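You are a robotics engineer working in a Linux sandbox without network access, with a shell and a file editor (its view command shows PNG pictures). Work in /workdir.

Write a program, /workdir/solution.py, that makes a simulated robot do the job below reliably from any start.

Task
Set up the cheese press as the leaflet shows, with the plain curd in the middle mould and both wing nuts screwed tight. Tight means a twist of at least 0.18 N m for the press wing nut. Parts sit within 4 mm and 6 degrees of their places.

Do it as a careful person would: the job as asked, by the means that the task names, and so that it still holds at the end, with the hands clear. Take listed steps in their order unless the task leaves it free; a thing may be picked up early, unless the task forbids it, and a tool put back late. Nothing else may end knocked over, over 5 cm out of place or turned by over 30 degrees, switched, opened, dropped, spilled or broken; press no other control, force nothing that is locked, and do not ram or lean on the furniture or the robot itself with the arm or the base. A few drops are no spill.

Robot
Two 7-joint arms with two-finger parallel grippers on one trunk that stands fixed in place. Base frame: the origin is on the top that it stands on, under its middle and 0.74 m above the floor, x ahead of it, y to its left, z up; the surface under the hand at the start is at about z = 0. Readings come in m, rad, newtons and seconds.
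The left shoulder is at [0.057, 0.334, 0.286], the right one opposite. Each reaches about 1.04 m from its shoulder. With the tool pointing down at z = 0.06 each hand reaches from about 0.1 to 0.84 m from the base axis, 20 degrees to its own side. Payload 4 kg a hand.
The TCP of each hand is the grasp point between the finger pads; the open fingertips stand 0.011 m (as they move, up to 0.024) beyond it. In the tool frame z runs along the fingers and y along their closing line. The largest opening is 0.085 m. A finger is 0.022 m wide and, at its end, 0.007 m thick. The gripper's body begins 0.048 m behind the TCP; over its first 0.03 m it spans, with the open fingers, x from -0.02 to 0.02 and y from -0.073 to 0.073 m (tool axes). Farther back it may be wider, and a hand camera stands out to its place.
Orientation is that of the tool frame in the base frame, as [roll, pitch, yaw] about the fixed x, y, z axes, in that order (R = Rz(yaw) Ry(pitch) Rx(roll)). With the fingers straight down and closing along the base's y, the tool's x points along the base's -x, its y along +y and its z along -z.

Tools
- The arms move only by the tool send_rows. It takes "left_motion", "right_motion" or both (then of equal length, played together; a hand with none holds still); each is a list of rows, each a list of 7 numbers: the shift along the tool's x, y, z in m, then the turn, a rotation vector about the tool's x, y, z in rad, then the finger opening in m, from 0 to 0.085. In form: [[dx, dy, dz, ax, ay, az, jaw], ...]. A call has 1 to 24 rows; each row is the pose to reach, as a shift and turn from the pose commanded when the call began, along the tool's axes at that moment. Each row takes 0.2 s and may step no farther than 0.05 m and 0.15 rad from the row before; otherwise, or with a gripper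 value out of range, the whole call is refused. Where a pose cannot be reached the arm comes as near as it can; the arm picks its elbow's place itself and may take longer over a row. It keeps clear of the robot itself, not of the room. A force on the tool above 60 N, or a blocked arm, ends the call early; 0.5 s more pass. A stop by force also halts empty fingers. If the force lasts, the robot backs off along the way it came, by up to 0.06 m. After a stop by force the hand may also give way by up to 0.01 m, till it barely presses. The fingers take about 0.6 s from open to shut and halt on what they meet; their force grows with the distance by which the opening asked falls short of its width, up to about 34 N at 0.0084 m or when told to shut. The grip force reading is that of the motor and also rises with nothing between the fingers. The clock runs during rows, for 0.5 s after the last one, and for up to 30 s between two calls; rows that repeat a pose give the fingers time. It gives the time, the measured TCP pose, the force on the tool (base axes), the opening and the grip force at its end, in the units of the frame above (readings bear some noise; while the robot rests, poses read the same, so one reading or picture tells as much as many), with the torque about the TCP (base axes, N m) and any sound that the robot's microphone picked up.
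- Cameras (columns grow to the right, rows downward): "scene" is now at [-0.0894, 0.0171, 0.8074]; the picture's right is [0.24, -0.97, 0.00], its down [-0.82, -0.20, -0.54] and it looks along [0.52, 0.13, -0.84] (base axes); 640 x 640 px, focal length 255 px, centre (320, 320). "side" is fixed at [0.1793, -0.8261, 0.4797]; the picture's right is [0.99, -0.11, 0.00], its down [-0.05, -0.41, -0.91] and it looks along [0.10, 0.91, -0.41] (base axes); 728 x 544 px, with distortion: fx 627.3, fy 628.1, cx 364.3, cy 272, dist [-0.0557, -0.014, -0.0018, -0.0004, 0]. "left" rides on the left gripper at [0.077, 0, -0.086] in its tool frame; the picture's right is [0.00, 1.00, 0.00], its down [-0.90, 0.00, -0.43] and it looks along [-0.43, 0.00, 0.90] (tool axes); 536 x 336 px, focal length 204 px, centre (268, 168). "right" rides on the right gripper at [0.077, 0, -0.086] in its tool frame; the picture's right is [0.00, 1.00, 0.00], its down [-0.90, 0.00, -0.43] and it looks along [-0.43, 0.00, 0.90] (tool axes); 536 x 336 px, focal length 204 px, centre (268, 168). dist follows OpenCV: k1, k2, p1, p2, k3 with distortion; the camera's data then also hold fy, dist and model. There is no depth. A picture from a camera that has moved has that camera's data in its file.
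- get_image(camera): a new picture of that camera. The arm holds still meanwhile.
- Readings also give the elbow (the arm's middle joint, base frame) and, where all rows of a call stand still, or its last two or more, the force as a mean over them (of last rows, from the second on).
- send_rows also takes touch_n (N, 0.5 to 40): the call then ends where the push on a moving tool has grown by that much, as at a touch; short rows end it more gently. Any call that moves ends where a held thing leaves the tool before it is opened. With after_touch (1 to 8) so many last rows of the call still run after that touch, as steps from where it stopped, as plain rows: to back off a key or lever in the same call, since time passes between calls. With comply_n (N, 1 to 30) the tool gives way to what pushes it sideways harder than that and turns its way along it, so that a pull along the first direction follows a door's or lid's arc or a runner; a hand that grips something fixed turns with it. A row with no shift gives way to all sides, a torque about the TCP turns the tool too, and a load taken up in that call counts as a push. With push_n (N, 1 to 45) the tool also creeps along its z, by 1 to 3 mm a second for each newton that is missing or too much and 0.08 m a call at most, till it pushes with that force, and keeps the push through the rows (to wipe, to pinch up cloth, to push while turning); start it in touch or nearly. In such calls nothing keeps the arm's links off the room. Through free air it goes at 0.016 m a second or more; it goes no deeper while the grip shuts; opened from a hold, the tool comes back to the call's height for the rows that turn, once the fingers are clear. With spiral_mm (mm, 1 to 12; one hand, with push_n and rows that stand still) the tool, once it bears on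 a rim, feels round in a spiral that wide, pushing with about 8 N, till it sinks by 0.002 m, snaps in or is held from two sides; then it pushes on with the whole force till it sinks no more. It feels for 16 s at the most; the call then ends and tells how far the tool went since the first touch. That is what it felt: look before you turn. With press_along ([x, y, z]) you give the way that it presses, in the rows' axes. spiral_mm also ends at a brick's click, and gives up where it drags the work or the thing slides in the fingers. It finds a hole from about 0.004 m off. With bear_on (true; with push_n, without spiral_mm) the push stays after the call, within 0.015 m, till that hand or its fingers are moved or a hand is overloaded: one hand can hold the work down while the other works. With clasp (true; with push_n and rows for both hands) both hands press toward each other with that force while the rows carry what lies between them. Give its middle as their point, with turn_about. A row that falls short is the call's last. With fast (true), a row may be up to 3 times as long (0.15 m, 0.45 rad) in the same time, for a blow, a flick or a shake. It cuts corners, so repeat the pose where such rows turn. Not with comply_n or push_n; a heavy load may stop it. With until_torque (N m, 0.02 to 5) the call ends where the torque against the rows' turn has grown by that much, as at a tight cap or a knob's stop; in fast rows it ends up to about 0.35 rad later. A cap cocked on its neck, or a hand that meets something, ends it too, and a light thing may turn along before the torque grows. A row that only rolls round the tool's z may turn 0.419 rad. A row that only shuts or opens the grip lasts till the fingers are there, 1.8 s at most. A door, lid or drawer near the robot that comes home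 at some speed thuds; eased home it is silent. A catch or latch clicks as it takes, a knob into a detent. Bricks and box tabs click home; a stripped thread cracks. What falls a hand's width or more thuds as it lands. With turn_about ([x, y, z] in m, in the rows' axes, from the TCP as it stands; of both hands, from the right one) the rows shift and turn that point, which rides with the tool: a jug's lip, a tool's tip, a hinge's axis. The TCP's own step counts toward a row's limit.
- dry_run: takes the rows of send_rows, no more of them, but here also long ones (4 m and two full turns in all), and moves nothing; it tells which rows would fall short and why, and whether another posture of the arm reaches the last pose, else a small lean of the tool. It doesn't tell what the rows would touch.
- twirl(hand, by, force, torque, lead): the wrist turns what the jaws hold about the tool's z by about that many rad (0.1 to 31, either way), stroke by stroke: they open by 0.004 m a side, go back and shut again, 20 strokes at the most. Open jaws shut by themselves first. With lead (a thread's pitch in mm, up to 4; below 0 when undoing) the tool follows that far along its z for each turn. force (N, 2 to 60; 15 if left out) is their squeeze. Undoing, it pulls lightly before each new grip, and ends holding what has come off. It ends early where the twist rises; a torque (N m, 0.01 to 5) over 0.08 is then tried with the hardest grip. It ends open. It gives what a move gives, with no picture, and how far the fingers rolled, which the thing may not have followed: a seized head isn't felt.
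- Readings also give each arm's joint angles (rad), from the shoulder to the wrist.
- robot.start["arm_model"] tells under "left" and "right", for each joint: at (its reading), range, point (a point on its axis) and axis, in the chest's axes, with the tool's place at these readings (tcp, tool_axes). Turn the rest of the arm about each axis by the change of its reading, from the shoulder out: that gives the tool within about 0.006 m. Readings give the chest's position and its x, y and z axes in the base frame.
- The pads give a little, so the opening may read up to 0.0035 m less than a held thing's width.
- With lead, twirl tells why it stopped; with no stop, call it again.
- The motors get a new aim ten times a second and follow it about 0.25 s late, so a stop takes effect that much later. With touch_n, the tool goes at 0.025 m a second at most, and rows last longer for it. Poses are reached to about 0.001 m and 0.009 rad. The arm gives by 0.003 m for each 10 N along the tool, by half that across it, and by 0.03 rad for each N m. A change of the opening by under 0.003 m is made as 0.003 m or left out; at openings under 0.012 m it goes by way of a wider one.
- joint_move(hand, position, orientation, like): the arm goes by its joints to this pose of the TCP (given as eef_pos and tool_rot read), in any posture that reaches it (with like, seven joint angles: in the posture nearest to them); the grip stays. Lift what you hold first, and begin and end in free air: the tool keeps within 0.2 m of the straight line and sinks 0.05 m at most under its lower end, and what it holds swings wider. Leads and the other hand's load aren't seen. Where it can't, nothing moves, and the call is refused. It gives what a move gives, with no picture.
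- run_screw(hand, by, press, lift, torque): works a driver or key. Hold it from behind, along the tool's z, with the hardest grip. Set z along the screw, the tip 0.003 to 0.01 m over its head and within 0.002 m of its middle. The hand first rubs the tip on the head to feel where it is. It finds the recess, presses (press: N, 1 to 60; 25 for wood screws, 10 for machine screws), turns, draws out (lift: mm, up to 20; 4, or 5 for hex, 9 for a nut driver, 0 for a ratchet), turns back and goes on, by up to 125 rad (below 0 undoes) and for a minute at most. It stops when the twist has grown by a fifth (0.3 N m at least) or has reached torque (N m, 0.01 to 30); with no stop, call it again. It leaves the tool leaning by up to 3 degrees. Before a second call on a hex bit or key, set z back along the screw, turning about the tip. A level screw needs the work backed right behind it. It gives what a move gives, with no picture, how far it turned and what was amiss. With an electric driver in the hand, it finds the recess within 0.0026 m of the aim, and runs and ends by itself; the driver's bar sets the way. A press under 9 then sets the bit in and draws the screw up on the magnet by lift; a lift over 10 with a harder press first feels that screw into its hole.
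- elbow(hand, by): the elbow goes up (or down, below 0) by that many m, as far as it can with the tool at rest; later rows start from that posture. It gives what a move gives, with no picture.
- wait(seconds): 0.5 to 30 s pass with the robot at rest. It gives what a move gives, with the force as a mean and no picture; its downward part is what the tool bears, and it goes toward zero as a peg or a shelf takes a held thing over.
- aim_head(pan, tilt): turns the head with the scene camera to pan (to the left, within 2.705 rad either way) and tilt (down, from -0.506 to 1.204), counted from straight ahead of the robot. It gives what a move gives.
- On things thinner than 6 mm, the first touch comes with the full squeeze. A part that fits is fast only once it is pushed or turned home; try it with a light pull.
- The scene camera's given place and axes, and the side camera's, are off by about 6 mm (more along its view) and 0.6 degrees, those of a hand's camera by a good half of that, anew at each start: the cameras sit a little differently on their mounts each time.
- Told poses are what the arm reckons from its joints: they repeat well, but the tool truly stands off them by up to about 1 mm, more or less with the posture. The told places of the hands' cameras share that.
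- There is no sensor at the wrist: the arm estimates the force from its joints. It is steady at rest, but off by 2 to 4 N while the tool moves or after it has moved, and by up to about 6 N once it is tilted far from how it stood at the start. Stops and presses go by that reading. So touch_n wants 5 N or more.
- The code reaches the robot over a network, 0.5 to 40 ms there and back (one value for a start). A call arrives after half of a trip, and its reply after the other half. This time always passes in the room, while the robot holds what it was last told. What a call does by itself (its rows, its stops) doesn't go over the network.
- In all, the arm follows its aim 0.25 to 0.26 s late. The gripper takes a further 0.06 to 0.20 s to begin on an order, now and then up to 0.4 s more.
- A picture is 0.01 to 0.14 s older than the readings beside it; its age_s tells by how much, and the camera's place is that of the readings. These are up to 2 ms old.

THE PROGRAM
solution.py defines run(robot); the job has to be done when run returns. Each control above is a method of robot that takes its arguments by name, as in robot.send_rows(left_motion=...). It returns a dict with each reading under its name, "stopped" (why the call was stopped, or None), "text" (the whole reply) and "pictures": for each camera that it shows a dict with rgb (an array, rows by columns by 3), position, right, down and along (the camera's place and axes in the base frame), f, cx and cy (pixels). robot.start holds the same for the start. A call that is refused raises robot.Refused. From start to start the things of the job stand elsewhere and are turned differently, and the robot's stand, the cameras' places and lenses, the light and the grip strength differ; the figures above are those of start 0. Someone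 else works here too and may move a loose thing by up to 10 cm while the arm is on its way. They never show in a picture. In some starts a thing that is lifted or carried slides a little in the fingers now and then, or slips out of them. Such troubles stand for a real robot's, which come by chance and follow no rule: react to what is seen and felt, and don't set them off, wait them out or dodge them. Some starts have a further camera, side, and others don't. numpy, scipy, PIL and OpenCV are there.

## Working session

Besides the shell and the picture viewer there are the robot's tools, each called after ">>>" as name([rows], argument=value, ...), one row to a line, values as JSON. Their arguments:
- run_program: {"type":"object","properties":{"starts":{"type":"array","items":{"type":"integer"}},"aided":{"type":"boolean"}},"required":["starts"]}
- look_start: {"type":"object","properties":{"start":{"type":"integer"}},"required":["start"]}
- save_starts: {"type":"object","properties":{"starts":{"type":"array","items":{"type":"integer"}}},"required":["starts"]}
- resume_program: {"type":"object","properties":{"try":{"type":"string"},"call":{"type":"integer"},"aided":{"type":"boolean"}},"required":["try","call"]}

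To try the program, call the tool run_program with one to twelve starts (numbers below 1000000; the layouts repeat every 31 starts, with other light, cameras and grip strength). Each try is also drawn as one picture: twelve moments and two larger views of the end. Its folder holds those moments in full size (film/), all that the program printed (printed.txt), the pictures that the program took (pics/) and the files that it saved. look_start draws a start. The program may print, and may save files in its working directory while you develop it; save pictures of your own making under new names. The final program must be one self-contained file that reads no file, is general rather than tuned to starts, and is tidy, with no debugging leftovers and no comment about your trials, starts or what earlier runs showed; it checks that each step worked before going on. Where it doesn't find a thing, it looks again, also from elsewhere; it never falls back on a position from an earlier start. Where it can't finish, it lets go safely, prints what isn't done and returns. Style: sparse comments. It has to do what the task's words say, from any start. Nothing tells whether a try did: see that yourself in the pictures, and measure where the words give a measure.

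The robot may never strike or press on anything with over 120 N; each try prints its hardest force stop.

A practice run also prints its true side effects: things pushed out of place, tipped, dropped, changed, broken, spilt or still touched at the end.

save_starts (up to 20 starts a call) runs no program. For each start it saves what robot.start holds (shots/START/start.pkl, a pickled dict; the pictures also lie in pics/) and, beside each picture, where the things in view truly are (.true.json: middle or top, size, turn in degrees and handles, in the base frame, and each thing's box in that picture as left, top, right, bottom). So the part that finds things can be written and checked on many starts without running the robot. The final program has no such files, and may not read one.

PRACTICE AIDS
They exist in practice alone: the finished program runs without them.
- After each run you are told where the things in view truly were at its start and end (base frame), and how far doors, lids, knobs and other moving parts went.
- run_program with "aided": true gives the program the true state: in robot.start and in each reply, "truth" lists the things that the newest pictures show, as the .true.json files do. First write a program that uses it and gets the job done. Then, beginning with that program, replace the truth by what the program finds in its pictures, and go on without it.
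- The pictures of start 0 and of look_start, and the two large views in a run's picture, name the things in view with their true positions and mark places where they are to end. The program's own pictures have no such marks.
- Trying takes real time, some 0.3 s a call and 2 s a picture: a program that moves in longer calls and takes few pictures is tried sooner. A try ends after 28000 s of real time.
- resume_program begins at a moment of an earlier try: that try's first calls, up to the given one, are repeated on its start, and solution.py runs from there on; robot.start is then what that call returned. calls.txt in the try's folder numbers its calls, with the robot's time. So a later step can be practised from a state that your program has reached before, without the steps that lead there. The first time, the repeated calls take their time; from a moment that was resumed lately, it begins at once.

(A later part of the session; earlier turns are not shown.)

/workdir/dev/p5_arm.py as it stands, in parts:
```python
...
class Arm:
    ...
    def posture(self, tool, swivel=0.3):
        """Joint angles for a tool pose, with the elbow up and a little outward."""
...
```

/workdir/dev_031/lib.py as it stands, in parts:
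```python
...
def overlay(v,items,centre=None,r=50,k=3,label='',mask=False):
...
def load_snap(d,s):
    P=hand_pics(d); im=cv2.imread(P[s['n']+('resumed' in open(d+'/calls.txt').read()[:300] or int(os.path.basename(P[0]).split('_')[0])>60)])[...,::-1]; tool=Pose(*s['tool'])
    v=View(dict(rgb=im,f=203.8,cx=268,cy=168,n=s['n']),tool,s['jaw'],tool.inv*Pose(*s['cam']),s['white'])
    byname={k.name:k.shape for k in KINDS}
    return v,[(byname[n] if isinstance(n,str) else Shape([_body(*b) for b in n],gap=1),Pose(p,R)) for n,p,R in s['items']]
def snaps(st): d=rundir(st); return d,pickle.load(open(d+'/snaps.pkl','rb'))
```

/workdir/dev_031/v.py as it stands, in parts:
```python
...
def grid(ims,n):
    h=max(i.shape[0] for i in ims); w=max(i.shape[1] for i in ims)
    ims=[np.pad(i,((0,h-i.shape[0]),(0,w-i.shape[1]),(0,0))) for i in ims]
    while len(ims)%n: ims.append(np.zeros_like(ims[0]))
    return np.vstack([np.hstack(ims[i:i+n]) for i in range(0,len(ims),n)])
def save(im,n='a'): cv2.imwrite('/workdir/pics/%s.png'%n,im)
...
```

```bash
cd /workdir && cat > sh <<'E'
#!/bin/bash
# sh start from [n]
./lg $1 "$2" 400 400 | grep -vE "steady|there [0-9]|settle|stock|in hand|  seat " | sed -E 's/; the commanded pose is now the measured one//; s/\[\(0\.0.*//; s/np.float64//g; s/array//g; s/hand would fall short: row [0-9, ]*//; s/; another posture.*//; s/ +/ /g' | head -${3:-40} | cut -c1-135
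E
chmod +x sh; ./sh 1047 "== fetch wing" 34; echo; ./sh 1051 "== fetch wing" 30
```

```text
 131 == fetch wing nut
 134 dry right (row 5: the arm would meet the other arm; short by 0.023 m and 0.698 rad
 135 dry right (row 5: the arm would meet the other arm; short by 0.023 m and 0.698 rad
 136 dry right (row 5: the arm would meet the other arm; short by 0.023 m and 0.698 rad
 137 dry right (row 5: the arm would meet the other arm; short by 0.048 m and 0.0 rad
 138 dry right (row 5: the arm would meet the other arm; short by 0.048 m and 0.0 rad
 138 shift cost 50.3 ('right', ([ 0., -1., 9.]), '35', ([0.46, 0.34, 0.03]), '57')
 148 seen wing nut 0.40 moved [ 0.72 -0.73 -0.44] z 12.0 tilt 122.7
 155 dragged [-23.1 9.57 0. ] [-22.9 8.9 -3.7] [ 0.5 -0.2 0. ] from z 14.5
 156 stop stopped in row 1 (right hand): the arm was blocked (arm near the robot's body) [ 0.3 -0.4 0.1] [ 0.15 -0.04 0.08]
 156 TROUBLE stopped in row 1 (right hand): the arm was blocked (arm near the robot's body)
 161 dry right (row 11: joint 4 at its end (1 is at the shoulder); short by 0.023 m and 0.733 rad
 162 shift cost 19.5 ('right', ([ 1., -4., 17.]), '0', ([0.43, 0.34, 0.03]), '55')
 171 seen wing nut 0.62 moved [18.23 -6.37 -0.11] z 14.1 tilt 133.4
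 175 dry right (row 11: joint 4 at its end (1 is at the shoulder); short by 0.013 m and 0.419 rad
 176 shift cost 20.3 ('right', ([-0., -2., 8.]), '35', ([0.42, 0.34, 0.03]), '40')
 184 stop stopped in row 1 (right hand): the held thing left the tool [-1.4 0.7 1.3] [-0.08 -0.02 0.01]
 185 grip 29.1 [-0.17 -0.43 0.36] F 0.0 jaw 29.0
 186 TROUBLE the fingers missed the wing nut
 192 dry right (row 5: joint 6, 7 at its end (1 is at the shoulder); short by 0.001 m and 0.698 rad
 195 dry left (row 10: joint 4 at its end (1 is at the shoulder); short by 0.018 m and 0.576 rad
 196 dry right (row 4: the arm would meet the robot's body; short by 0.098 m and 0.279 rad
 197 dry left (row 5: joint 4 at its end (1 is at the shoulder); short by 0.012 m and 1.763 rad
 198 dry right (row 8: joint 6 at its end (1 is at the shoulder); short by 0.05 m and 0.541 rad
 199 shift cost 24.6 ('left', ([ 0., 4., 20.]), '15', ([0.38, 0.3 , 0.03]), '25')
 205 seen wing nut 0.35 moved [7.6 0.21 4.68] z 4.5 tilt 21.4
 205 plan left cost inf lean 21 [0.22 0.15 0.03] [ 0.7 2.25 0.57 -1.78]
 207 shift cost 3.1 ('right', ([-19., 1., 11.]), '0', ([0.37, 0.31, 0.04]), '21')
 213 seen wing nut 0.24 moved [-4.06 3.15 -4.26] z 14.5 tilt 133.1
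 213 shift cost inf None
 220 seen wing nut 0.30 moved [ 3.46 -3.27 3.85] z 3.5 tilt 17.5
 220 plan left cost inf lean 18 [0.22 0.15 0.03] [ 0.67 2.3 0.5 -1.94]
 221 shift cost 3.1 ('right', ([-19., 1., 11.]), '0', ([0.37, 0.31, 0.04]), '18')
 227 seen spring 0.22 moved [ 1.28 4.14 -0.97] z -0.3 tilt 20.1

 134 == fetch wing nut
 134 shift cost inf None
 146 seen spring 0.28 moved [ 2.09 -0.1 6.26] z 1.4 tilt 14.6
 174 shift cost inf None
 181 seen spring 0.26 moved [-0.4 17.34 -8.17] z 16.1 tilt 82.0
 181 TROUBLE the spring is no longer there
 214 shift cost 10.5 ('left', ([-0., 4., 16.]), '0', ([0.49, 0.21, 0.03]), '68')
 220 seen spring 0.42 moved [-3.29 1.9 -0.5 ] z 4.8 tilt 84.6
 221 dry left (row 8: joint 6, 7 at its end (1 is at the shoulder); short by 0.003 m and 0.122 rad
 222 dry left (row 7: joint 6 at its end (1 is at the shoulder); short by 0.012 m and 0.367 rad
 223 dry left (row 8: joint 4 at its end (1 is at the shoulder); short by 0.016 m and 0.524 rad
 225 shift cost 9.9 ('right', ([-0., 4., 15.]), '15', ([0.46, 0.25, 0.04]), '55')
 233 grip 15.5 [-0.35 0.52 -0.19] F 31.7 jaw 7.5
 237 short [-11.63 -13.11 -1. ] [ 1.41 -2.53 23.42] [0.36 0.15 0.15] [-1.96 -1.22 -2. 0.67 -0.99 2.05 -3.07]
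 237 TROUBLE the right hand fell short
 243 set down [ 0.2 -0.03 0.01]
 243 plan right cost 98.6 lean 0 [ 0.52 -0.45 0.04] [0.79 1.73 0.73 1.45]
 247 shift cost 5.3 ('right', ([-18., 0., 11.]), '0', ([0.47, 0.13, 0.04]), '0')
 253 seen wing nut 0.22 moved [-8.49 15.51 1.45] z 22.2 tilt 83.8
 253 TROUBLE the wing nut is no longer there
 284 shift cost inf None
 295 seen spring 0.48 moved [-1.06 1.45 -5.57] z 4.9 tilt 88.6
 302 dragged [-25. 0. 0.] [-25.3 1.2 0.9] [ 2.1 -1.4 7.1] from z 15.9
 303 NOT FETCHED
 303 == topple spring
 307 plan left cost 2.0 lean 20 [ 0.19 -0.13 0.03] [ 0.73 2.06 0.5 -1.91]
 316 seen spring 0.59 moved [ 0.61 2.64 -3.06] z -3.5 tilt 0.0
 323 grip 16.8 [ 0.38 -0.21 -0.05] F 36.8 jaw 7.5
 324 FETCHED 0
 327 short [-79.51 -91.84 1.65] [ -8.63 12. 121.32] [0.42 0.13 0.22] [ 0.59 0.98 -0.99 1.22 0.74 2.05 3.06]
```

```bash
cd /workdir && ./sh 1023 "== fetch toppled wing" 36; echo; ./sh 1034 "== fetch toppled spr" 40
```

```text
 428 == fetch toppled wing nut
 458 shift cost 18.1 ('left', ([ 0., -4., 9.]), '15', ([0.39, 0.46, 0.03]), '40')
 464 seen wing nut 0.42 moved [ 1.07 -4.03 3.56] z 9.7 tilt 0.0
 465 plan left cost 2.4 lean 0 [0.36 0.4 0.03] [ 0.61 2.29 0.42 -0.31]
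 471 seen wing nut 0.51 moved [ 0.39 5.32 -1.19] z 21.5 tilt 131.7
 471 TROUBLE the wing nut lies otherwise than it seemed
 477 shift cost 18.6 ('left', ([-0., -5., 9.]), '15', ([0.39, 0.46, 0.03]), '40')
 483 seen wing nut 0.52 moved [0.56 0.24 0.9 ] z 22.1 tilt 132.0
 484 shift cost 18.6 ('left', ([-0., -5., 10.]), '15', ([0.39, 0.46, 0.03]), '40')
 492 grip 39.1 [-0.13 -0.19 0.45] F 21.3 jaw 29.0
 500 set down [0.38 0.45 0.02]
 503 dry right (row 9: joint 4 at its end (1 is at the shoulder); short by 0.008 m and 0.576 rad
 504 dry right (row 9: joint 4 at its end (1 is at the shoulder); short by 0.007 m and 0.524 rad
 505 dry left (row 7: joint 6, 7 at its end (1 is at the shoulder); short by 0.002 m and 0.436 rad
 506 dry left (row 7: joint 6, 7 at its end (1 is at the shoulder); short by 0.002 m and 0.436 rad
 507 shift cost 8.0 ('left', ([-0., -2., 12.]), '15', ([0.39, 0.41, 0.04]), '40')
 514 seen wing nut 0.59 moved [-3.52 -2.31 -4.4 ] z 15.1 tilt 90.5
 515 dry left (row 9: joint 6, 7 at its end (1 is at the shoulder); short by 0.004 m and 0.122 rad
 518 dry right (row 9: joint 4 at its end (1 is at the shoulder); short by 0.008 m and 0.576 rad
 519 shift cost 15.4 ('left', ([-0., -0., 9.]), '35', ([0.39, 0.41, 0.04]), '40')
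 527 stop stopped in row 1 (left hand): the held thing left the tool [-0.8 -1.5 1.4] [ 0.09 -0.08 -0.06]
 528 grip 29.3 [ 0.15 -0.18 0.76] F 0.1 jaw 29.0
 529 TROUBLE the fingers missed the wing nut
 536 dry right (row 9: joint 4 at its end (1 is at the shoulder); short by 0.007 m and 0.559 rad
 537 shift cost 15.2 ('left', ([-1., -3., 8.]), '15', ([0.39, 0.41, 0.03]), '55')
 543 seen wing nut 0.53 moved [-3.96 7.26 0.29] z 15.3 tilt 90.1
 545 dry right (row 9: joint 4 at its end (1 is at the shoulder); short by 0.012 m and 0.576 rad
 546 dry left (row 10: joint 6, 7 at its end (1 is at the shoulder); short by 0.001 m and 0.122 rad
 547 shift cost 16.6 ('left', ([-2., -6., 14.]), '0', ([0.39, 0.41, 0.04]), '40')
 556 grip 38.4 [-0.69 0.16 -0.09] F 23.5 jaw 29.0
 560 short [-2.4 15.06 -0.79] [ 9.15 14.41 120.89] [0.39 0.41 0.09] [-1.04 1.01 -1.5 2.53 1.68 1.25 1.08]
 560 TROUBLE the left hand fell short
 566 set down [0.38 0.45 0.01]
 567 shift cost 16.5 ('left', ([-1., -6., 14.]), '0', ([0.39, 0.41, 0.04]), '40')
 573 seen wing nut 0.55 moved [-0.2 0.02 1.64] z 16.3 tilt 90.2
 574 shift cost 16.3 ('left', ([-1., -3., 8.]), '15', ([0.39, 0.41, 0.03]), '40')

 149 == fetch toppled spring
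 202 plan left cost 1.7 lean 0 [0.43 0.34 0.03] [0.66 2.12 0.51 1.48]
 208 seen spring 0.34 moved [-4.14 -4.74 2.12] z 7.5 tilt 0.1
 208 TROUBLE the wing nut lies otherwise than it seemed
 214 plan left cost 1.7 lean 20 [0.42 0.35 0.04] [0.7 2.08 0.5 1.89]
 220 seen wing nut 0.25 moved [ 1.06 -4.03 -6.3 ] z 13.4 tilt 88.5
 220 TROUBLE the spring lies otherwise than it seemed
 252 shift cost 26.0 ('left', ([ 1., -3., 14.]), '0', ([0.44, 0.31, 0.03]), '68')
 258 seen spring 0.30 moved [ 3.28 -0.72 5.15] z 5.2 tilt 0.0
 259 plan left cost 1.7 lean 20 [0.43 0.35 0.04] [0.71 2.05 0.55 1.93]
 265 seen wing nut 0.24 moved [-1.95 3.45 -4.73] z 6.4 tilt 0.0
 265 TROUBLE the spring lies otherwise than it seemed
 295 NOT FETCHED
 295 == topple wing nut
 297 plan left cost 1.8 lean 0 [0.42 0.33 0.04] [ 0.65 2.14 0.5 -1.95]
 304 seen spring 0.37 moved [ 3.25 7.14 -2.86] z 14.6 tilt 87.1
 304 TROUBLE the wing nut lies otherwise than it seemed
 336 dry right (row 8: joint 6 at its end (1 is at the shoulder); short by 0.063 m and 3.194 rad
 337 dry right (row 9: joint 6 at its end (1 is at the shoulder); short by 0.063 m and 3.246 rad
 338 dry right (row 9: joint 6 at its end (1 is at the shoulder); short by 0.065 m and 3.316 rad
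 339 dry right (row 9: joint 6 at its end (1 is at the shoulder); short by 0.065 m and 3.351 rad
 341 shift cost 57.9 ('left', ([-2., -6., 11.]), '35', ([0.48, 0.21, 0.04]), '40')
 348 seen spring 0.31 moved [-10.54 14.1 -17.42] z 4.4 tilt 76.7
 348 TROUBLE the spring is no longer there
 379 plan left cost 635.5 lean 21 [0.42 0.34 0.04] [ 0.71 2.13 0.43 -0.91]
 381 shift cost 1.8 ('left', ([-17., 1., 11.]), '0', ([0.43, 0.32, 0.04]), '21')
 387 seen spring 0.28 moved [1.59 2.85 1.62] z 9.1 tilt 0.0
 414 dry left (row 5: joint 6, 7 at its end (1 is at the shoulder); short by 0.004 m and 0.349 rad
 415 plan left cost 2.5 lean 0 [0.43 0.34 0.03] [ 0.67 2.12 0.5 -1.91]
 422 seen spring 0.39 moved [-2.37 -6.12 6.08] z 14.7 tilt 87.6
 422 TROUBLE the spring lies otherwise than it seemed
 430 shift cost 14.9 ('right', ([-2., -7., 14.]), '0', ([0.48, 0.29, 0.03]), '68')
 436 seen wing nut 0.17 moved [-15.84 -13.14 -16.26] z 0.8 tilt 20.4
 436 TROUBLE the wing nut is no longer there
 441 NOT FETCHED
 441 end t 664.6
```

```bash
cd /workdir && cat > /tmp/t2.py <<'E'
from dev.lib import *
ims=[]
for run,calls in (('033_start1034',(208,220,258,265,304,348,387)),('033_start1047',(205,213,220)),('033_start1051',(146,181,253)),('033_start1023',(464,471))):
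    d,S=snaps(run)
    for c in calls:
        ss=[s for s in S if s['call']==c and s['name'].startswith('see')]
        for s in ss:
            v,items=load_snap(d,s); sh,p=items[-1]
            ims.append(overlay(v,items,p(sh.middle),40,3,'%s %d'%(run[-2:],c)))
save(grid(ims,6))
E
./py /tmp/t2.py
```

```text
(no output)
```

View /workdir/pics/a.png

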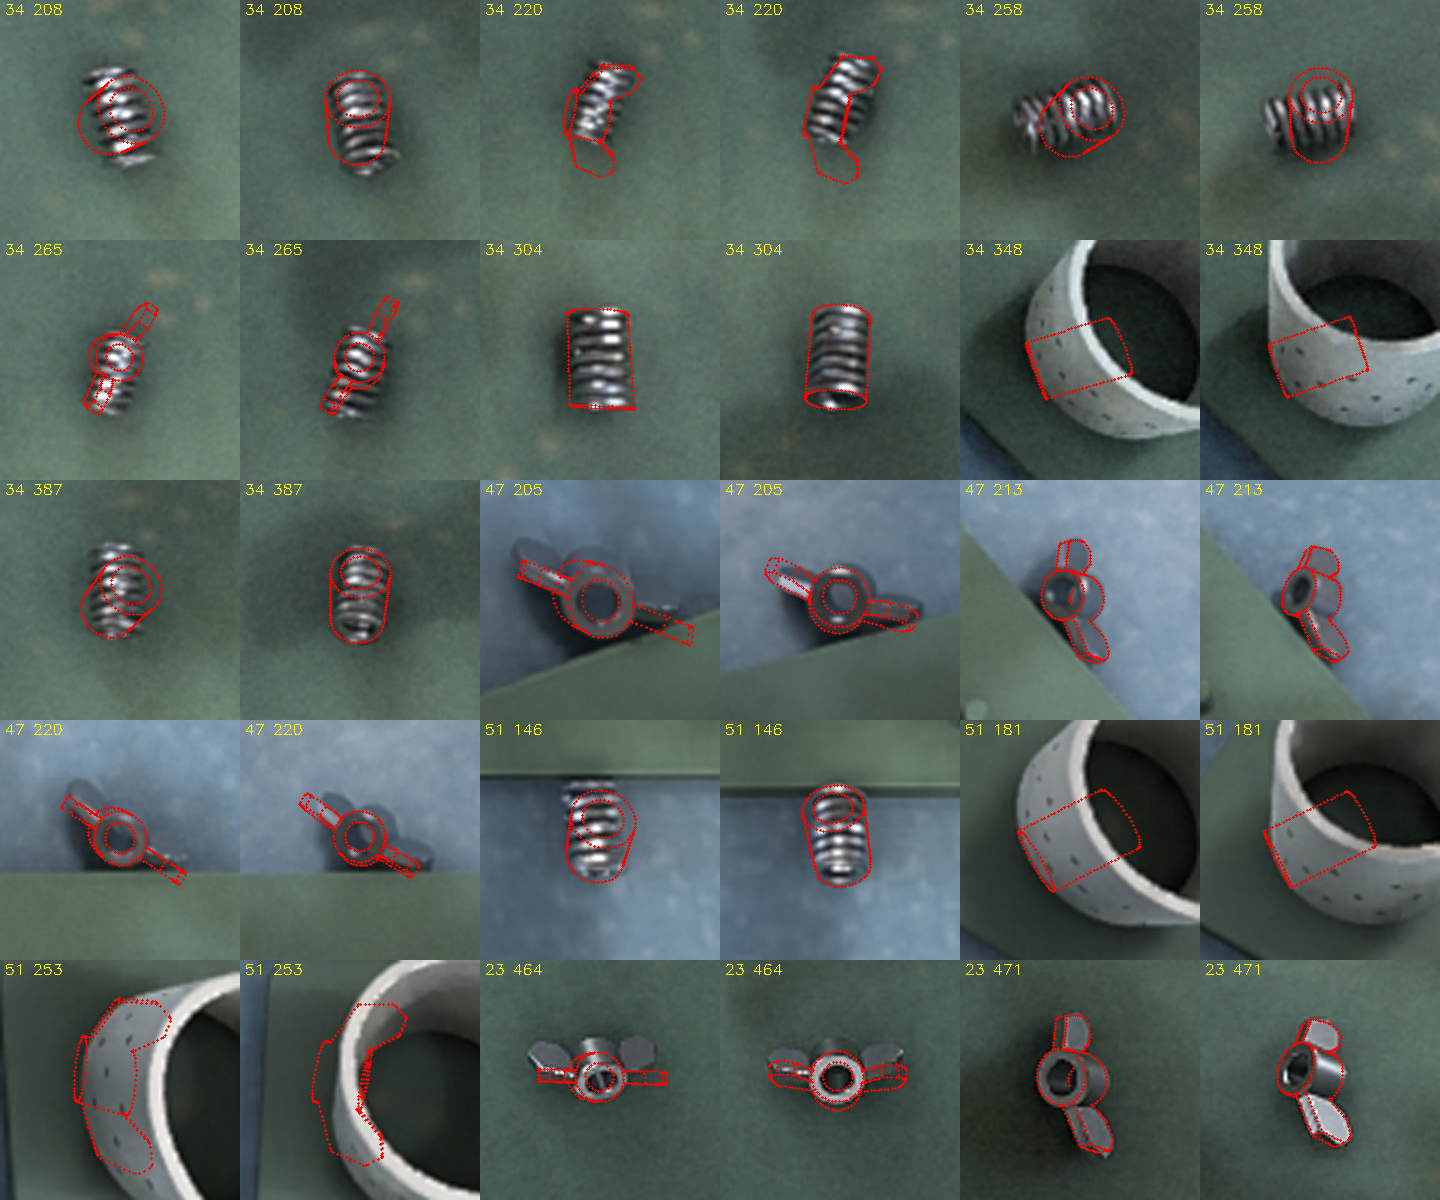

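```bash
cd /workdir && ls && wc -l dev/p*.py dev/x_*.py && cat mk && ls -d tries/* 2>/dev/null | tail -5
```

```text
__pycache__
dev
dev_031
lg
mk
pics
py
runs
sh
shots
solution.py
start0
summ.py
tr
    39 dev/p15_grip.py
   196 dev/p1_geom.py
   162 dev/p2_vision.py
    92 dev/p3_parts.py
   226 dev/p4_find.py
   203 dev/p5_arm.py
   794 dev/p6_job.py
    24 dev/x_curd.py
    64 dev/x_dev.py
    21 dev/x_elbow.py
    33 dev/x_fric.py
    19 dev/x_jaw.py
    40 dev/x_nut.py
    67 dev/x_shift.py
    24 dev/x_survey.py
    16 dev/x_survey2.py
  2020 total
#!/bin/bash
# mk [extra files]; env R=run/stateN.pkl resumes
cd /workdir; files=$(python -c "
import glob,os
print(' '.join(sorted(glob.glob('dev/p[0-9]*.py'),key=lambda f:float('0.'+os.path.basename(f)[1:].split('_')[0]))))")
cat $files "$@" > solution.py; [ -n "$R" ] && sed -i "s|^RESUME = None|RESUME = '$R'|" solution.py; python -m py_compile solution.py && wc -l solution.py
```

```bash
cd /workdir && cat dev/p1_geom.py dev/p15_grip.py dev/p2_vision.py
```

```text
"""Assembles the cheese press: pan, plate, moulds, curds, followers, bars, springs, washers and wing nuts."""
import contextlib
import copy
import functools
import itertools

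import cv2
import numpy as np
from scipy.spatial.transform import Rotation

MM = 1e-3
DEG = np.pi / 180
X, Y, Z = np.eye(3)


class Trouble(Exception):
    """A step didn't work."""


class Short(Trouble):
    """The arm can't get there."""


class Slip(Trouble):
    """The part is no longer in the fingers."""


# ---------------------------------------------------------------- poses

def unit(v):
    return v / np.linalg.norm(v, axis=-1, keepdims=True)


def turn(vector):
    return cv2.Rodrigues(np.asarray(vector, float))[0]


def turn_of(R):
    return Rotation.from_matrix(R).as_rotvec()


def turn_onto(a, b):
    axis = np.cross(a, b)
    size = np.linalg.norm(axis)
    return turn(axis / size * np.arctan2(size, a @ b)) if size > 1e-9 else turn(X * np.pi * (a @ b < 0))


def wrap(angle, period=2 * np.pi):
    return (angle + period / 2) % period - period / 2


class Pose:
    def __init__(self, p=(0, 0, 0), R=np.eye(3)):
        self.p, self.R = np.array(p, float), np.array(R, float)

    def __call__(self, points):
        return np.asarray(points) @ self.R.T + self.p

    def __mul__(self, other):
        return Pose(self(other.p), self.R @ other.R)

    def __add__(self, shift):
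        return Pose(self.p + shift, self.R)

    @property
    def inv(self):
        return Pose(-self.p @ self.R, self.R.T)

    @property
    def yaw(self):
        return np.arctan2(self.R[1, 0], self.R[0, 0])

    @property
    def tilt(self):
        return np.arccos(np.clip(self.R[2, 2], -1, 1))

    def turned(self, vector, about=None):
        about = self.p if about is None else about
        R = turn(vector)
        return Pose(about + R @ (self.p - about), R @ self.R)


# ---------------------------------------------------------------- shapes (given in mm)

def segment(a, b, gap):
    n = max(2, int(np.linalg.norm(b - a) / gap))
    return a + (b - a) * ((np.arange(n) + 0.5) / n)[:, None], np.tile(unit(b - a), (n, 1))


class Cylinder:
    """Upright cylinder; weights are those of its lower rim, its sides and its upper rim."""

    def __init__(self, r, z0, z1, x=0, y=0, weights=(1, 1, 1)):
        self.r, self.z0, self.z1, self.axis = r * MM, z0 * MM, z1 * MM, np.array([x, y, 0]) * MM
        self.weights = weights
        self.spokes = self.ring(24)
        self.normals = np.vstack([self.spokes, -Z, Z])
        self.offsets = np.r_[self.spokes @ self.axis + self.r * np.cos(np.pi / 24), -self.z0, self.z1]
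        self.corners = np.vstack([self.axis + self.r * self.ring(12) + z * Z for z in (self.z0, self.z1)])

    @staticmethod
    def ring(n):
        a = np.arange(n) * 2 * np.pi / n
        return np.stack([np.cos(a), np.sin(a), 0 * a], 1)

    def edges(self, gap):
        ring = self.ring(max(20, int(2 * np.pi * self.r / gap)))
        return [(self.axis + self.r * ring + z * Z, np.cross(Z, ring), w)
                for z, w in ((self.z0, self.weights[0]), (self.z1, self.weights[2])) if w]

    def outline(self, eye, gap):
        d = (eye - self.axis)[:2]
        if not self.weights[1] or np.linalg.norm(d) < 1.5 * self.r:
            return []
        angles = np.arctan2(d[1], d[0]) + np.array([1, -1]) * np.arccos(self.r / np.linalg.norm(d))
        feet = [self.axis + self.r * np.array([np.cos(a), np.sin(a), 0]) for a in angles]
        return [(*segment(f + self.z0 * Z, f + self.z1 * Z, gap), self.weights[1]) for f in feet]


class Prism:
    """Convex polygon swept along a vector; weights are those of the first face, the sides and the last face."""

    def __init__(self, polygon, sweep, weights=(1, 1, 1)):
        self.polygon, self.sweep, self.weights = np.array(polygon, float) * MM, np.array(sweep, float) * MM, weights
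        self.corners = np.vstack([self.polygon, self.polygon + self.sweep])
        sides = unit(np.cross(np.roll(self.polygon, -1, 0) - self.polygon, self.sweep))
        sides *= np.sign(np.sum(sides * (self.polygon - self.polygon.mean(0)), 1))[:, None]
        self.normals = np.vstack([sides, unit(self.sweep), -unit(self.sweep)])
        self.offsets = (self.corners @ self.normals.T).max(0)

    def edges(self, gap):
        lines = []
        for a, b in zip(self.polygon, np.roll(self.polygon, -1, 0)):
            lines += zip((a, a, a + self.sweep), (b, a + self.sweep, b + self.sweep), self.weights)
        return [(*segment(a, b, gap), w) for a, b, w in lines if w]

    def outline(self, eye, gap):
        return []


def box(x0, x1, y0, y1, z0, z1, weights=(1, 1, 1)):
    return Prism([(x0, y0, z0), (x1, y0, z0), (x1, y1, z0), (x0, y1, z0)], (0, 0, z1 - z0), weights)


def slab(length, width, z0, z1, weights=(1, 1, 1)):
    return box(-length / 2, length / 2, -width / 2, width / 2, z0, z1, weights)


def depth_in(body, points):
    return (body.offsets - points @ body.normals.T).min(-1)


def crossing(body, points, rays, grow):
    """Where rays from the points enter and leave a convex body."""
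    room = body.offsets + grow - points @ body.normals.T
    rate = rays @ body.normals.T
    t = room / np.where(np.abs(rate) < 1e-9, 1e-9, rate)
    return np.where(rate <= -1e-9, t, 0).max(1).clip(0), np.where(rate > -1e-9, t, 1).min(1)


class Shape:
    """Convex solids less convex hollows, with sample points on their edges."""

    def __init__(self, solids, hollows=(), gap=2.0):
        self.solids, self.hollows, self.gap = solids, list(hollows), gap * MM
        self.corners = np.vstack([s.corners for s in solids])
        self.middle = (self.corners.min(0) + self.corners.max(0)) / 2
        self.size = np.ptp(self.corners, axis=0)
        self.fixed = [e for body in solids + self.hollows for e in body.edges(self.gap)]
        core = self.middle + self.size * np.random.default_rng(0).uniform(-0.5, 0.5, (4000, 3))
        self.core = core[self.holds(core)][:200]

    def hides(self, points, eye):
        rays, hidden = eye - points, np.zeros(len(points), bool)
        gaps = [crossing(h, points, rays, 0.25 * MM) for h in self.hollows]
        for solid in self.solids:
            a, b = crossing(solid, points, rays, -0.15 * MM)
            hit = b > a
            for c, d in gaps:
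                hit &= (a < c) | (b > d)
            hidden |= hit
        return hidden

    def edges(self, eye):
        """Points, tangents and weights of the edges that an eye in the shape's frame sees."""
        parts = self.fixed + [e for s in self.solids for e in s.outline(eye, self.gap)]
        points, tangents = (np.vstack([part[i] for part in parts]) for i in (0, 1))
        weights = np.concatenate([np.full(len(p), w, float) for p, _, w in parts])
        seen = ~self.hides(points, eye)
        return points[seen], tangents[seen], weights[seen]

    def holds(self, points, margin=0.0):
        inside = np.any([depth_in(s, points) > -margin for s in self.solids], 0)
        for hollow in self.hollows:
            inside &= depth_in(hollow, points) < margin
        return inside


# ---------------------------------------------------------------- the gripper (tool frame)

OPEN = 0.085
CAMERA = Pose((0.0767, 0, -0.086), turn(-0.44481 * Y) @ turn(90 * DEG * Z))


def tip(jaw):
    """How far the fingertips stand beyond the TCP."""
    return np.sqrt(0.055 ** 2 - (jaw / 2 - 0.0062) ** 2) - 0.0305


def pad(jaw, side, grow=0.0):
    y, z = jaw / 2 / MM, tip(jaw) / MM
    return box(-11 - grow, 11 + grow, side * (y + 0.3 - grow), side * (y + 6.7 + grow), z - 37.5, z + grow)


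def linkage(jaw):
    y, z = jaw / 2 / MM, tip(jaw) / MM
    bodies = [box(-19, 19, -22, 22, -70, -50)]
    for s in (1, -1):
        bodies += [Prism([(-8, s * a, b) for a, b in ((y + 6, z - 3), (y + 14, z - 15), (y + 18, z - 40), (y + 6, z - 40))], (16, 0, 0)),
                   Prism([(-20, s * a, b) for a, b in ((y + 1, z - 39), (y + 31, z - 39), (y / 3 + 59, -78), (6, -78))], (40, 0, 0))]
    return bodies


def gripper_outline(jaw):
    return [b.corners for b in linkage(jaw) + [pad(jaw, 1, 1), pad(jaw, -1, 1), box(-40, 40, -60, 60, -80, -70)]]


@functools.lru_cache(maxsize=40)
def gripper_points(jaw):
    """Points all over the hand and wrist, for keeping them clear of things."""
    bodies = linkage(jaw) + [pad(jaw, 1, 0.3), pad(jaw, -1, 0.3), box(62, 92, -14, 14, -104, -73), box(30, 75, -12, 12, -125, -88),
                             box(30, 72, -46, 46, -165, -128)]
    points = [part[0] for body in bodies for part in body.edges(5 * MM)] + [body.corners for body in bodies]
    rings = [Cylinder.ring(28) * (0.04 if z > -0.09 else 0.05) + z * Z for z in np.arange(-0.075, -0.36, -0.012)]
    return np.vstack(points + rings)


# ---------------------------------------------------------------- pictures

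OPPONENT = np.array([[0.33, 0.34, 0.33], [1.3, -1.3, 0], [0, -1.3, 1.3]], np.float32)
BINS = 8


class View:
    """One picture of a hand's camera, with the pose of its tool."""

    def __init__(self, picture, tool, jaw, mount, white=(0, 0, 0)):
        self.picture, self.rgb, self.tool, self.jaw = picture, np.array(picture['rgb'], np.float32), tool, jaw
        self.f, self.centre = picture['f'], np.array([picture['cx'], picture['cy']])
        self.image, self.responses = cv2.GaussianBlur(self.rgb @ OPPONENT.T, (0, 0), 0.6), {}
        self.set_mount(mount)
        self.set_white(white)

    def set_white(self, white):
        """Tint: log red/green, log blue/green and log brightness, less those of white. Glitter: fine grey contrast."""
        logs, self.white = np.log(cv2.GaussianBlur(self.rgb, (0, 0), 0.7) + 2), np.array(white, np.float32)
        self.tint = np.stack([logs[..., 0] - logs[..., 1], logs[..., 2] - logs[..., 1], logs.mean(2)], 2) - self.white
        light, grey = self.tint[..., 2], np.exp(-np.sum((self.tint[..., :2] - STEEL[:2]) ** 2, 2) / 0.06)
        self.glitter = (np.abs(light - cv2.GaussianBlur(light, (0, 0), 2.5)).clip(0, 0.5) * 3 * grey).astype(np.float32)

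    def set_mount(self, mount):
        self.pose = self.tool * mount
        self.free = np.zeros(self.rgb.shape[:2], np.uint8)
        self.free[3:-3, 3:-3] = 1
        for points in gripper_outline(self.jaw):
            hull = cv2.convexHull(self.pixels(mount.inv(points)).round().astype(np.int32))
            cv2.fillConvexPoly(self.free, hull, 0)

    def in_hand(self):
        """The same picture, placed in the tool's frame."""
        view = copy.copy(self)
        view.pose, view.tool = self.tool.inv * self.pose, Pose()
        return view

    def pixels(self, local):
        return (local[..., :2] / np.maximum(local[..., 2:], 5 * MM) * self.f + self.centre).clip(-4000, 4000)

    def project(self, points):
        return self.pixels(self.pose.inv(points))

    def cells(self, uv):
        height, width = self.free.shape
        return np.rint(uv[..., 1]).astype(int).clip(0, height - 1), np.rint(uv[..., 0]).astype(int).clip(0, width - 1)

    def sees(self, points):
        return self.free[self.cells(self.project(points))] > 0

    def response(self, spread):
        """How strong an edge each pixel has for each direction of the normal."""
        if spread not in self.responses:
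            gx, gy = (cv2.Sobel(self.image, cv2.CV_32F, *d, scale=0.125) for d in ((1, 0), (0, 1)))
            a, b = (cv2.GaussianBlur(m.sum(2), (0, 0), 0.6) for m in (gx * gx - gy * gy, 2 * gx * gy))
            size = np.hypot(a, b) + 1e-6
            strength, maps = size / (size + 12), []
            for angle in np.arange(BINS) * 2 * np.pi / BINS:
                m = strength * ((a * np.float32(np.cos(angle)) + b * np.float32(np.sin(angle))) / size).clip(0) ** 2
                if spread:
                    m = cv2.GaussianBlur(cv2.dilate(m, np.ones((2 * spread + 1,) * 2)), (0, 0), 0.7 * spread)
                maps.append((255 * m).astype(np.uint8))
            self.responses[spread] = np.stack(maps)
        return self.responses[spread]

    def edges(self, shape, pose, screens=(), masked=True):
        """Points (shape frame), pixels, normals and weights of the edges in sight; pose is in the camera's frame."""
        points, tangents, weights = shape.edges(pose.inv.p)
        local = pose(points)
        uv = self.pixels(local)
        seen = (self.free[self.cells(uv)] > 0) if masked else np.all((uv > 3) & (uv < 2 * self.centre - 4), 1)
        for other, where in screens:
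            seen &= ~other.hides((where.inv * self.pose)(local), where.inv(self.pose.p))
        along = self.pixels(pose(points + tangents * shape.gap)) - uv
        length = np.linalg.norm(along, axis=1) + 1e-9
        normals = np.stack([-along[:, 1], along[:, 0]], 1) / length[:, None]
        return points[seen], uv[seen], normals[seen], (weights * length.clip(0, 3) / 3)[seen]

    def nearest_edge(self, uv, normals, reach):
        """Offset along each normal to the most telling edge within reach, and how far it can be trusted."""
        steps = np.arange(-reach - 1, reach + 1.01, 0.25)
        grid = (uv[:, None] + steps[:, None] * normals[:, None]).astype(np.float32)
        profile = cv2.remap(self.image, grid[..., 0], grid[..., 1], cv2.INTER_CUBIC, borderMode=cv2.BORDER_REPLICATE)
        slope, steps = np.linalg.norm(profile[:, 4:] - profile[:, :-4], axis=2), steps[3:-3]
        a, b, c = slope[:, :-2], slope[:, 1:-1], slope[:, 2:]
        merit = ((b >= a) & (b > c)) * b ** 0.7 * np.exp(-(steps / reach) ** 2)
        best = np.arange(len(uv)), merit.argmax(1)
        a, b, c = a[best], b[best], c[best]
        offset = steps[best[1]] + 0.125 * (a - c) / np.minimum(a - 2 * b + c, -1e-6)
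        found = merit[best] > 0
        return np.where(found, offset, 0), found * b * b / (b * b + 40)


def solve(sights, sigma, reaches):
    """Finds the parameters x ~ N(0, sigma) for which the edges of sights(x) lie on those in the pictures."""
    sigma = np.array(sigma, float)
    x = np.zeros(len(sigma))
    for reach in reaches:
        nudged = [sights(x + 1e-5 * e) for e in np.eye(len(x))]
        rows = [np.zeros((0, len(x) + 2))]
        for k, (view, shape, pose, screens, masked) in enumerate(sights(x)):
            points, uv, normals, weights = view.edges(shape, pose, screens, masked)
            if len(points):
                offset, trust = view.nearest_edge(uv, normals, reach)
                slopes = [np.sum((view.pixels(s[k][2](points)) - uv) * normals, 1) / 1e-5 for s in nudged]
                rows.append(np.column_stack(slopes + [offset, weights * trust]))
        rows = np.vstack(rows)
        J, offset, step = rows[:, :-2], rows[:, -2], np.zeros(len(x))
        for scale in (0.6, 0.4, 0.3):
            w = 3 * rows[:, -1] / (1 + ((offset - J @ step) / (scale * reach)) ** 2)
            step = np.linalg.solve(J.T @ (J * w[:, None]) + np.diag(sigma ** -2), J.T @ (w * offset) - x / sigma ** 2)
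        x += step
    return x


def nudge(pose, x, about, axes=np.eye(3)):
    return pose.turned(axes @ x[3:6], pose(about)) + axes @ x[:3]


def fit(shape, pose, views, shift, twist, reaches=(3, 2, 1.5, 1.25), screens=(), axes=np.eye(3), about=None):
    """Refines a pose; shift (mm) and twist (degrees) say how far it may be off along and about the axes."""
    about = shape.middle if about is None else about

    def sights(x):
        moved = nudge(pose, x, about, axes)
        return [(v, shape, v.pose.inv * moved, screens, True) for v in views]
    sigma = np.r_[np.broadcast_to(shift, 3) * MM, np.broadcast_to(twist, 3) * DEG]
    return nudge(pose, solve(sights, sigma, reaches), about, axes)


def scores(shape, pose, views, shifts, spread, screens=(), masked=True, most=90):
    """The share of the shape's edges that the pictures bear out, for each shift of the pose."""
    total, weight = np.zeros(len(shifts)), 0.0
    for view in views:
        local = view.pose.inv * pose
        points, _, normals, weights = view.edges(shape, local, screens, masked)
        every = len(points) // most + 1
        bins = np.rint(np.arctan2(normals[::every, 1], normals[::every, 0]) * BINS / np.pi).astype(int) % BINS
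        cells = view.cells(view.pixels(local(points[::every]) + (shifts @ view.pose.R)[:, None]))
        total += view.response(spread)[(bins,) + cells] @ weights[::every] * every / 255
        weight += weights[::every].sum() * every
    return total / (weight + 3)


def support(shape, pose, views, screens=()):
    return scores(shape, pose, views, np.zeros((1, 3)), 0, screens, most=400)[0]


def lattice(reach, step, axes=(X, Y)):
    ticks = np.arange(-reach, reach + 1e-9, step) * MM
    return np.array(list(itertools.product(ticks, repeat=len(axes)))) @ np.array(axes)


def search(shape, poses, views, shifts, spread=1, screens=(), masked=True):
    """Each pose at its best shift, with its score, the best first."""
    found = []
    for pose in poses:
        s = scores(shape, pose, views, shifts, spread, screens, masked)
        found.append((s.max(), pose + shifts[s.argmax()]))
    return sorted(found, key=lambda f: -f[0])
```

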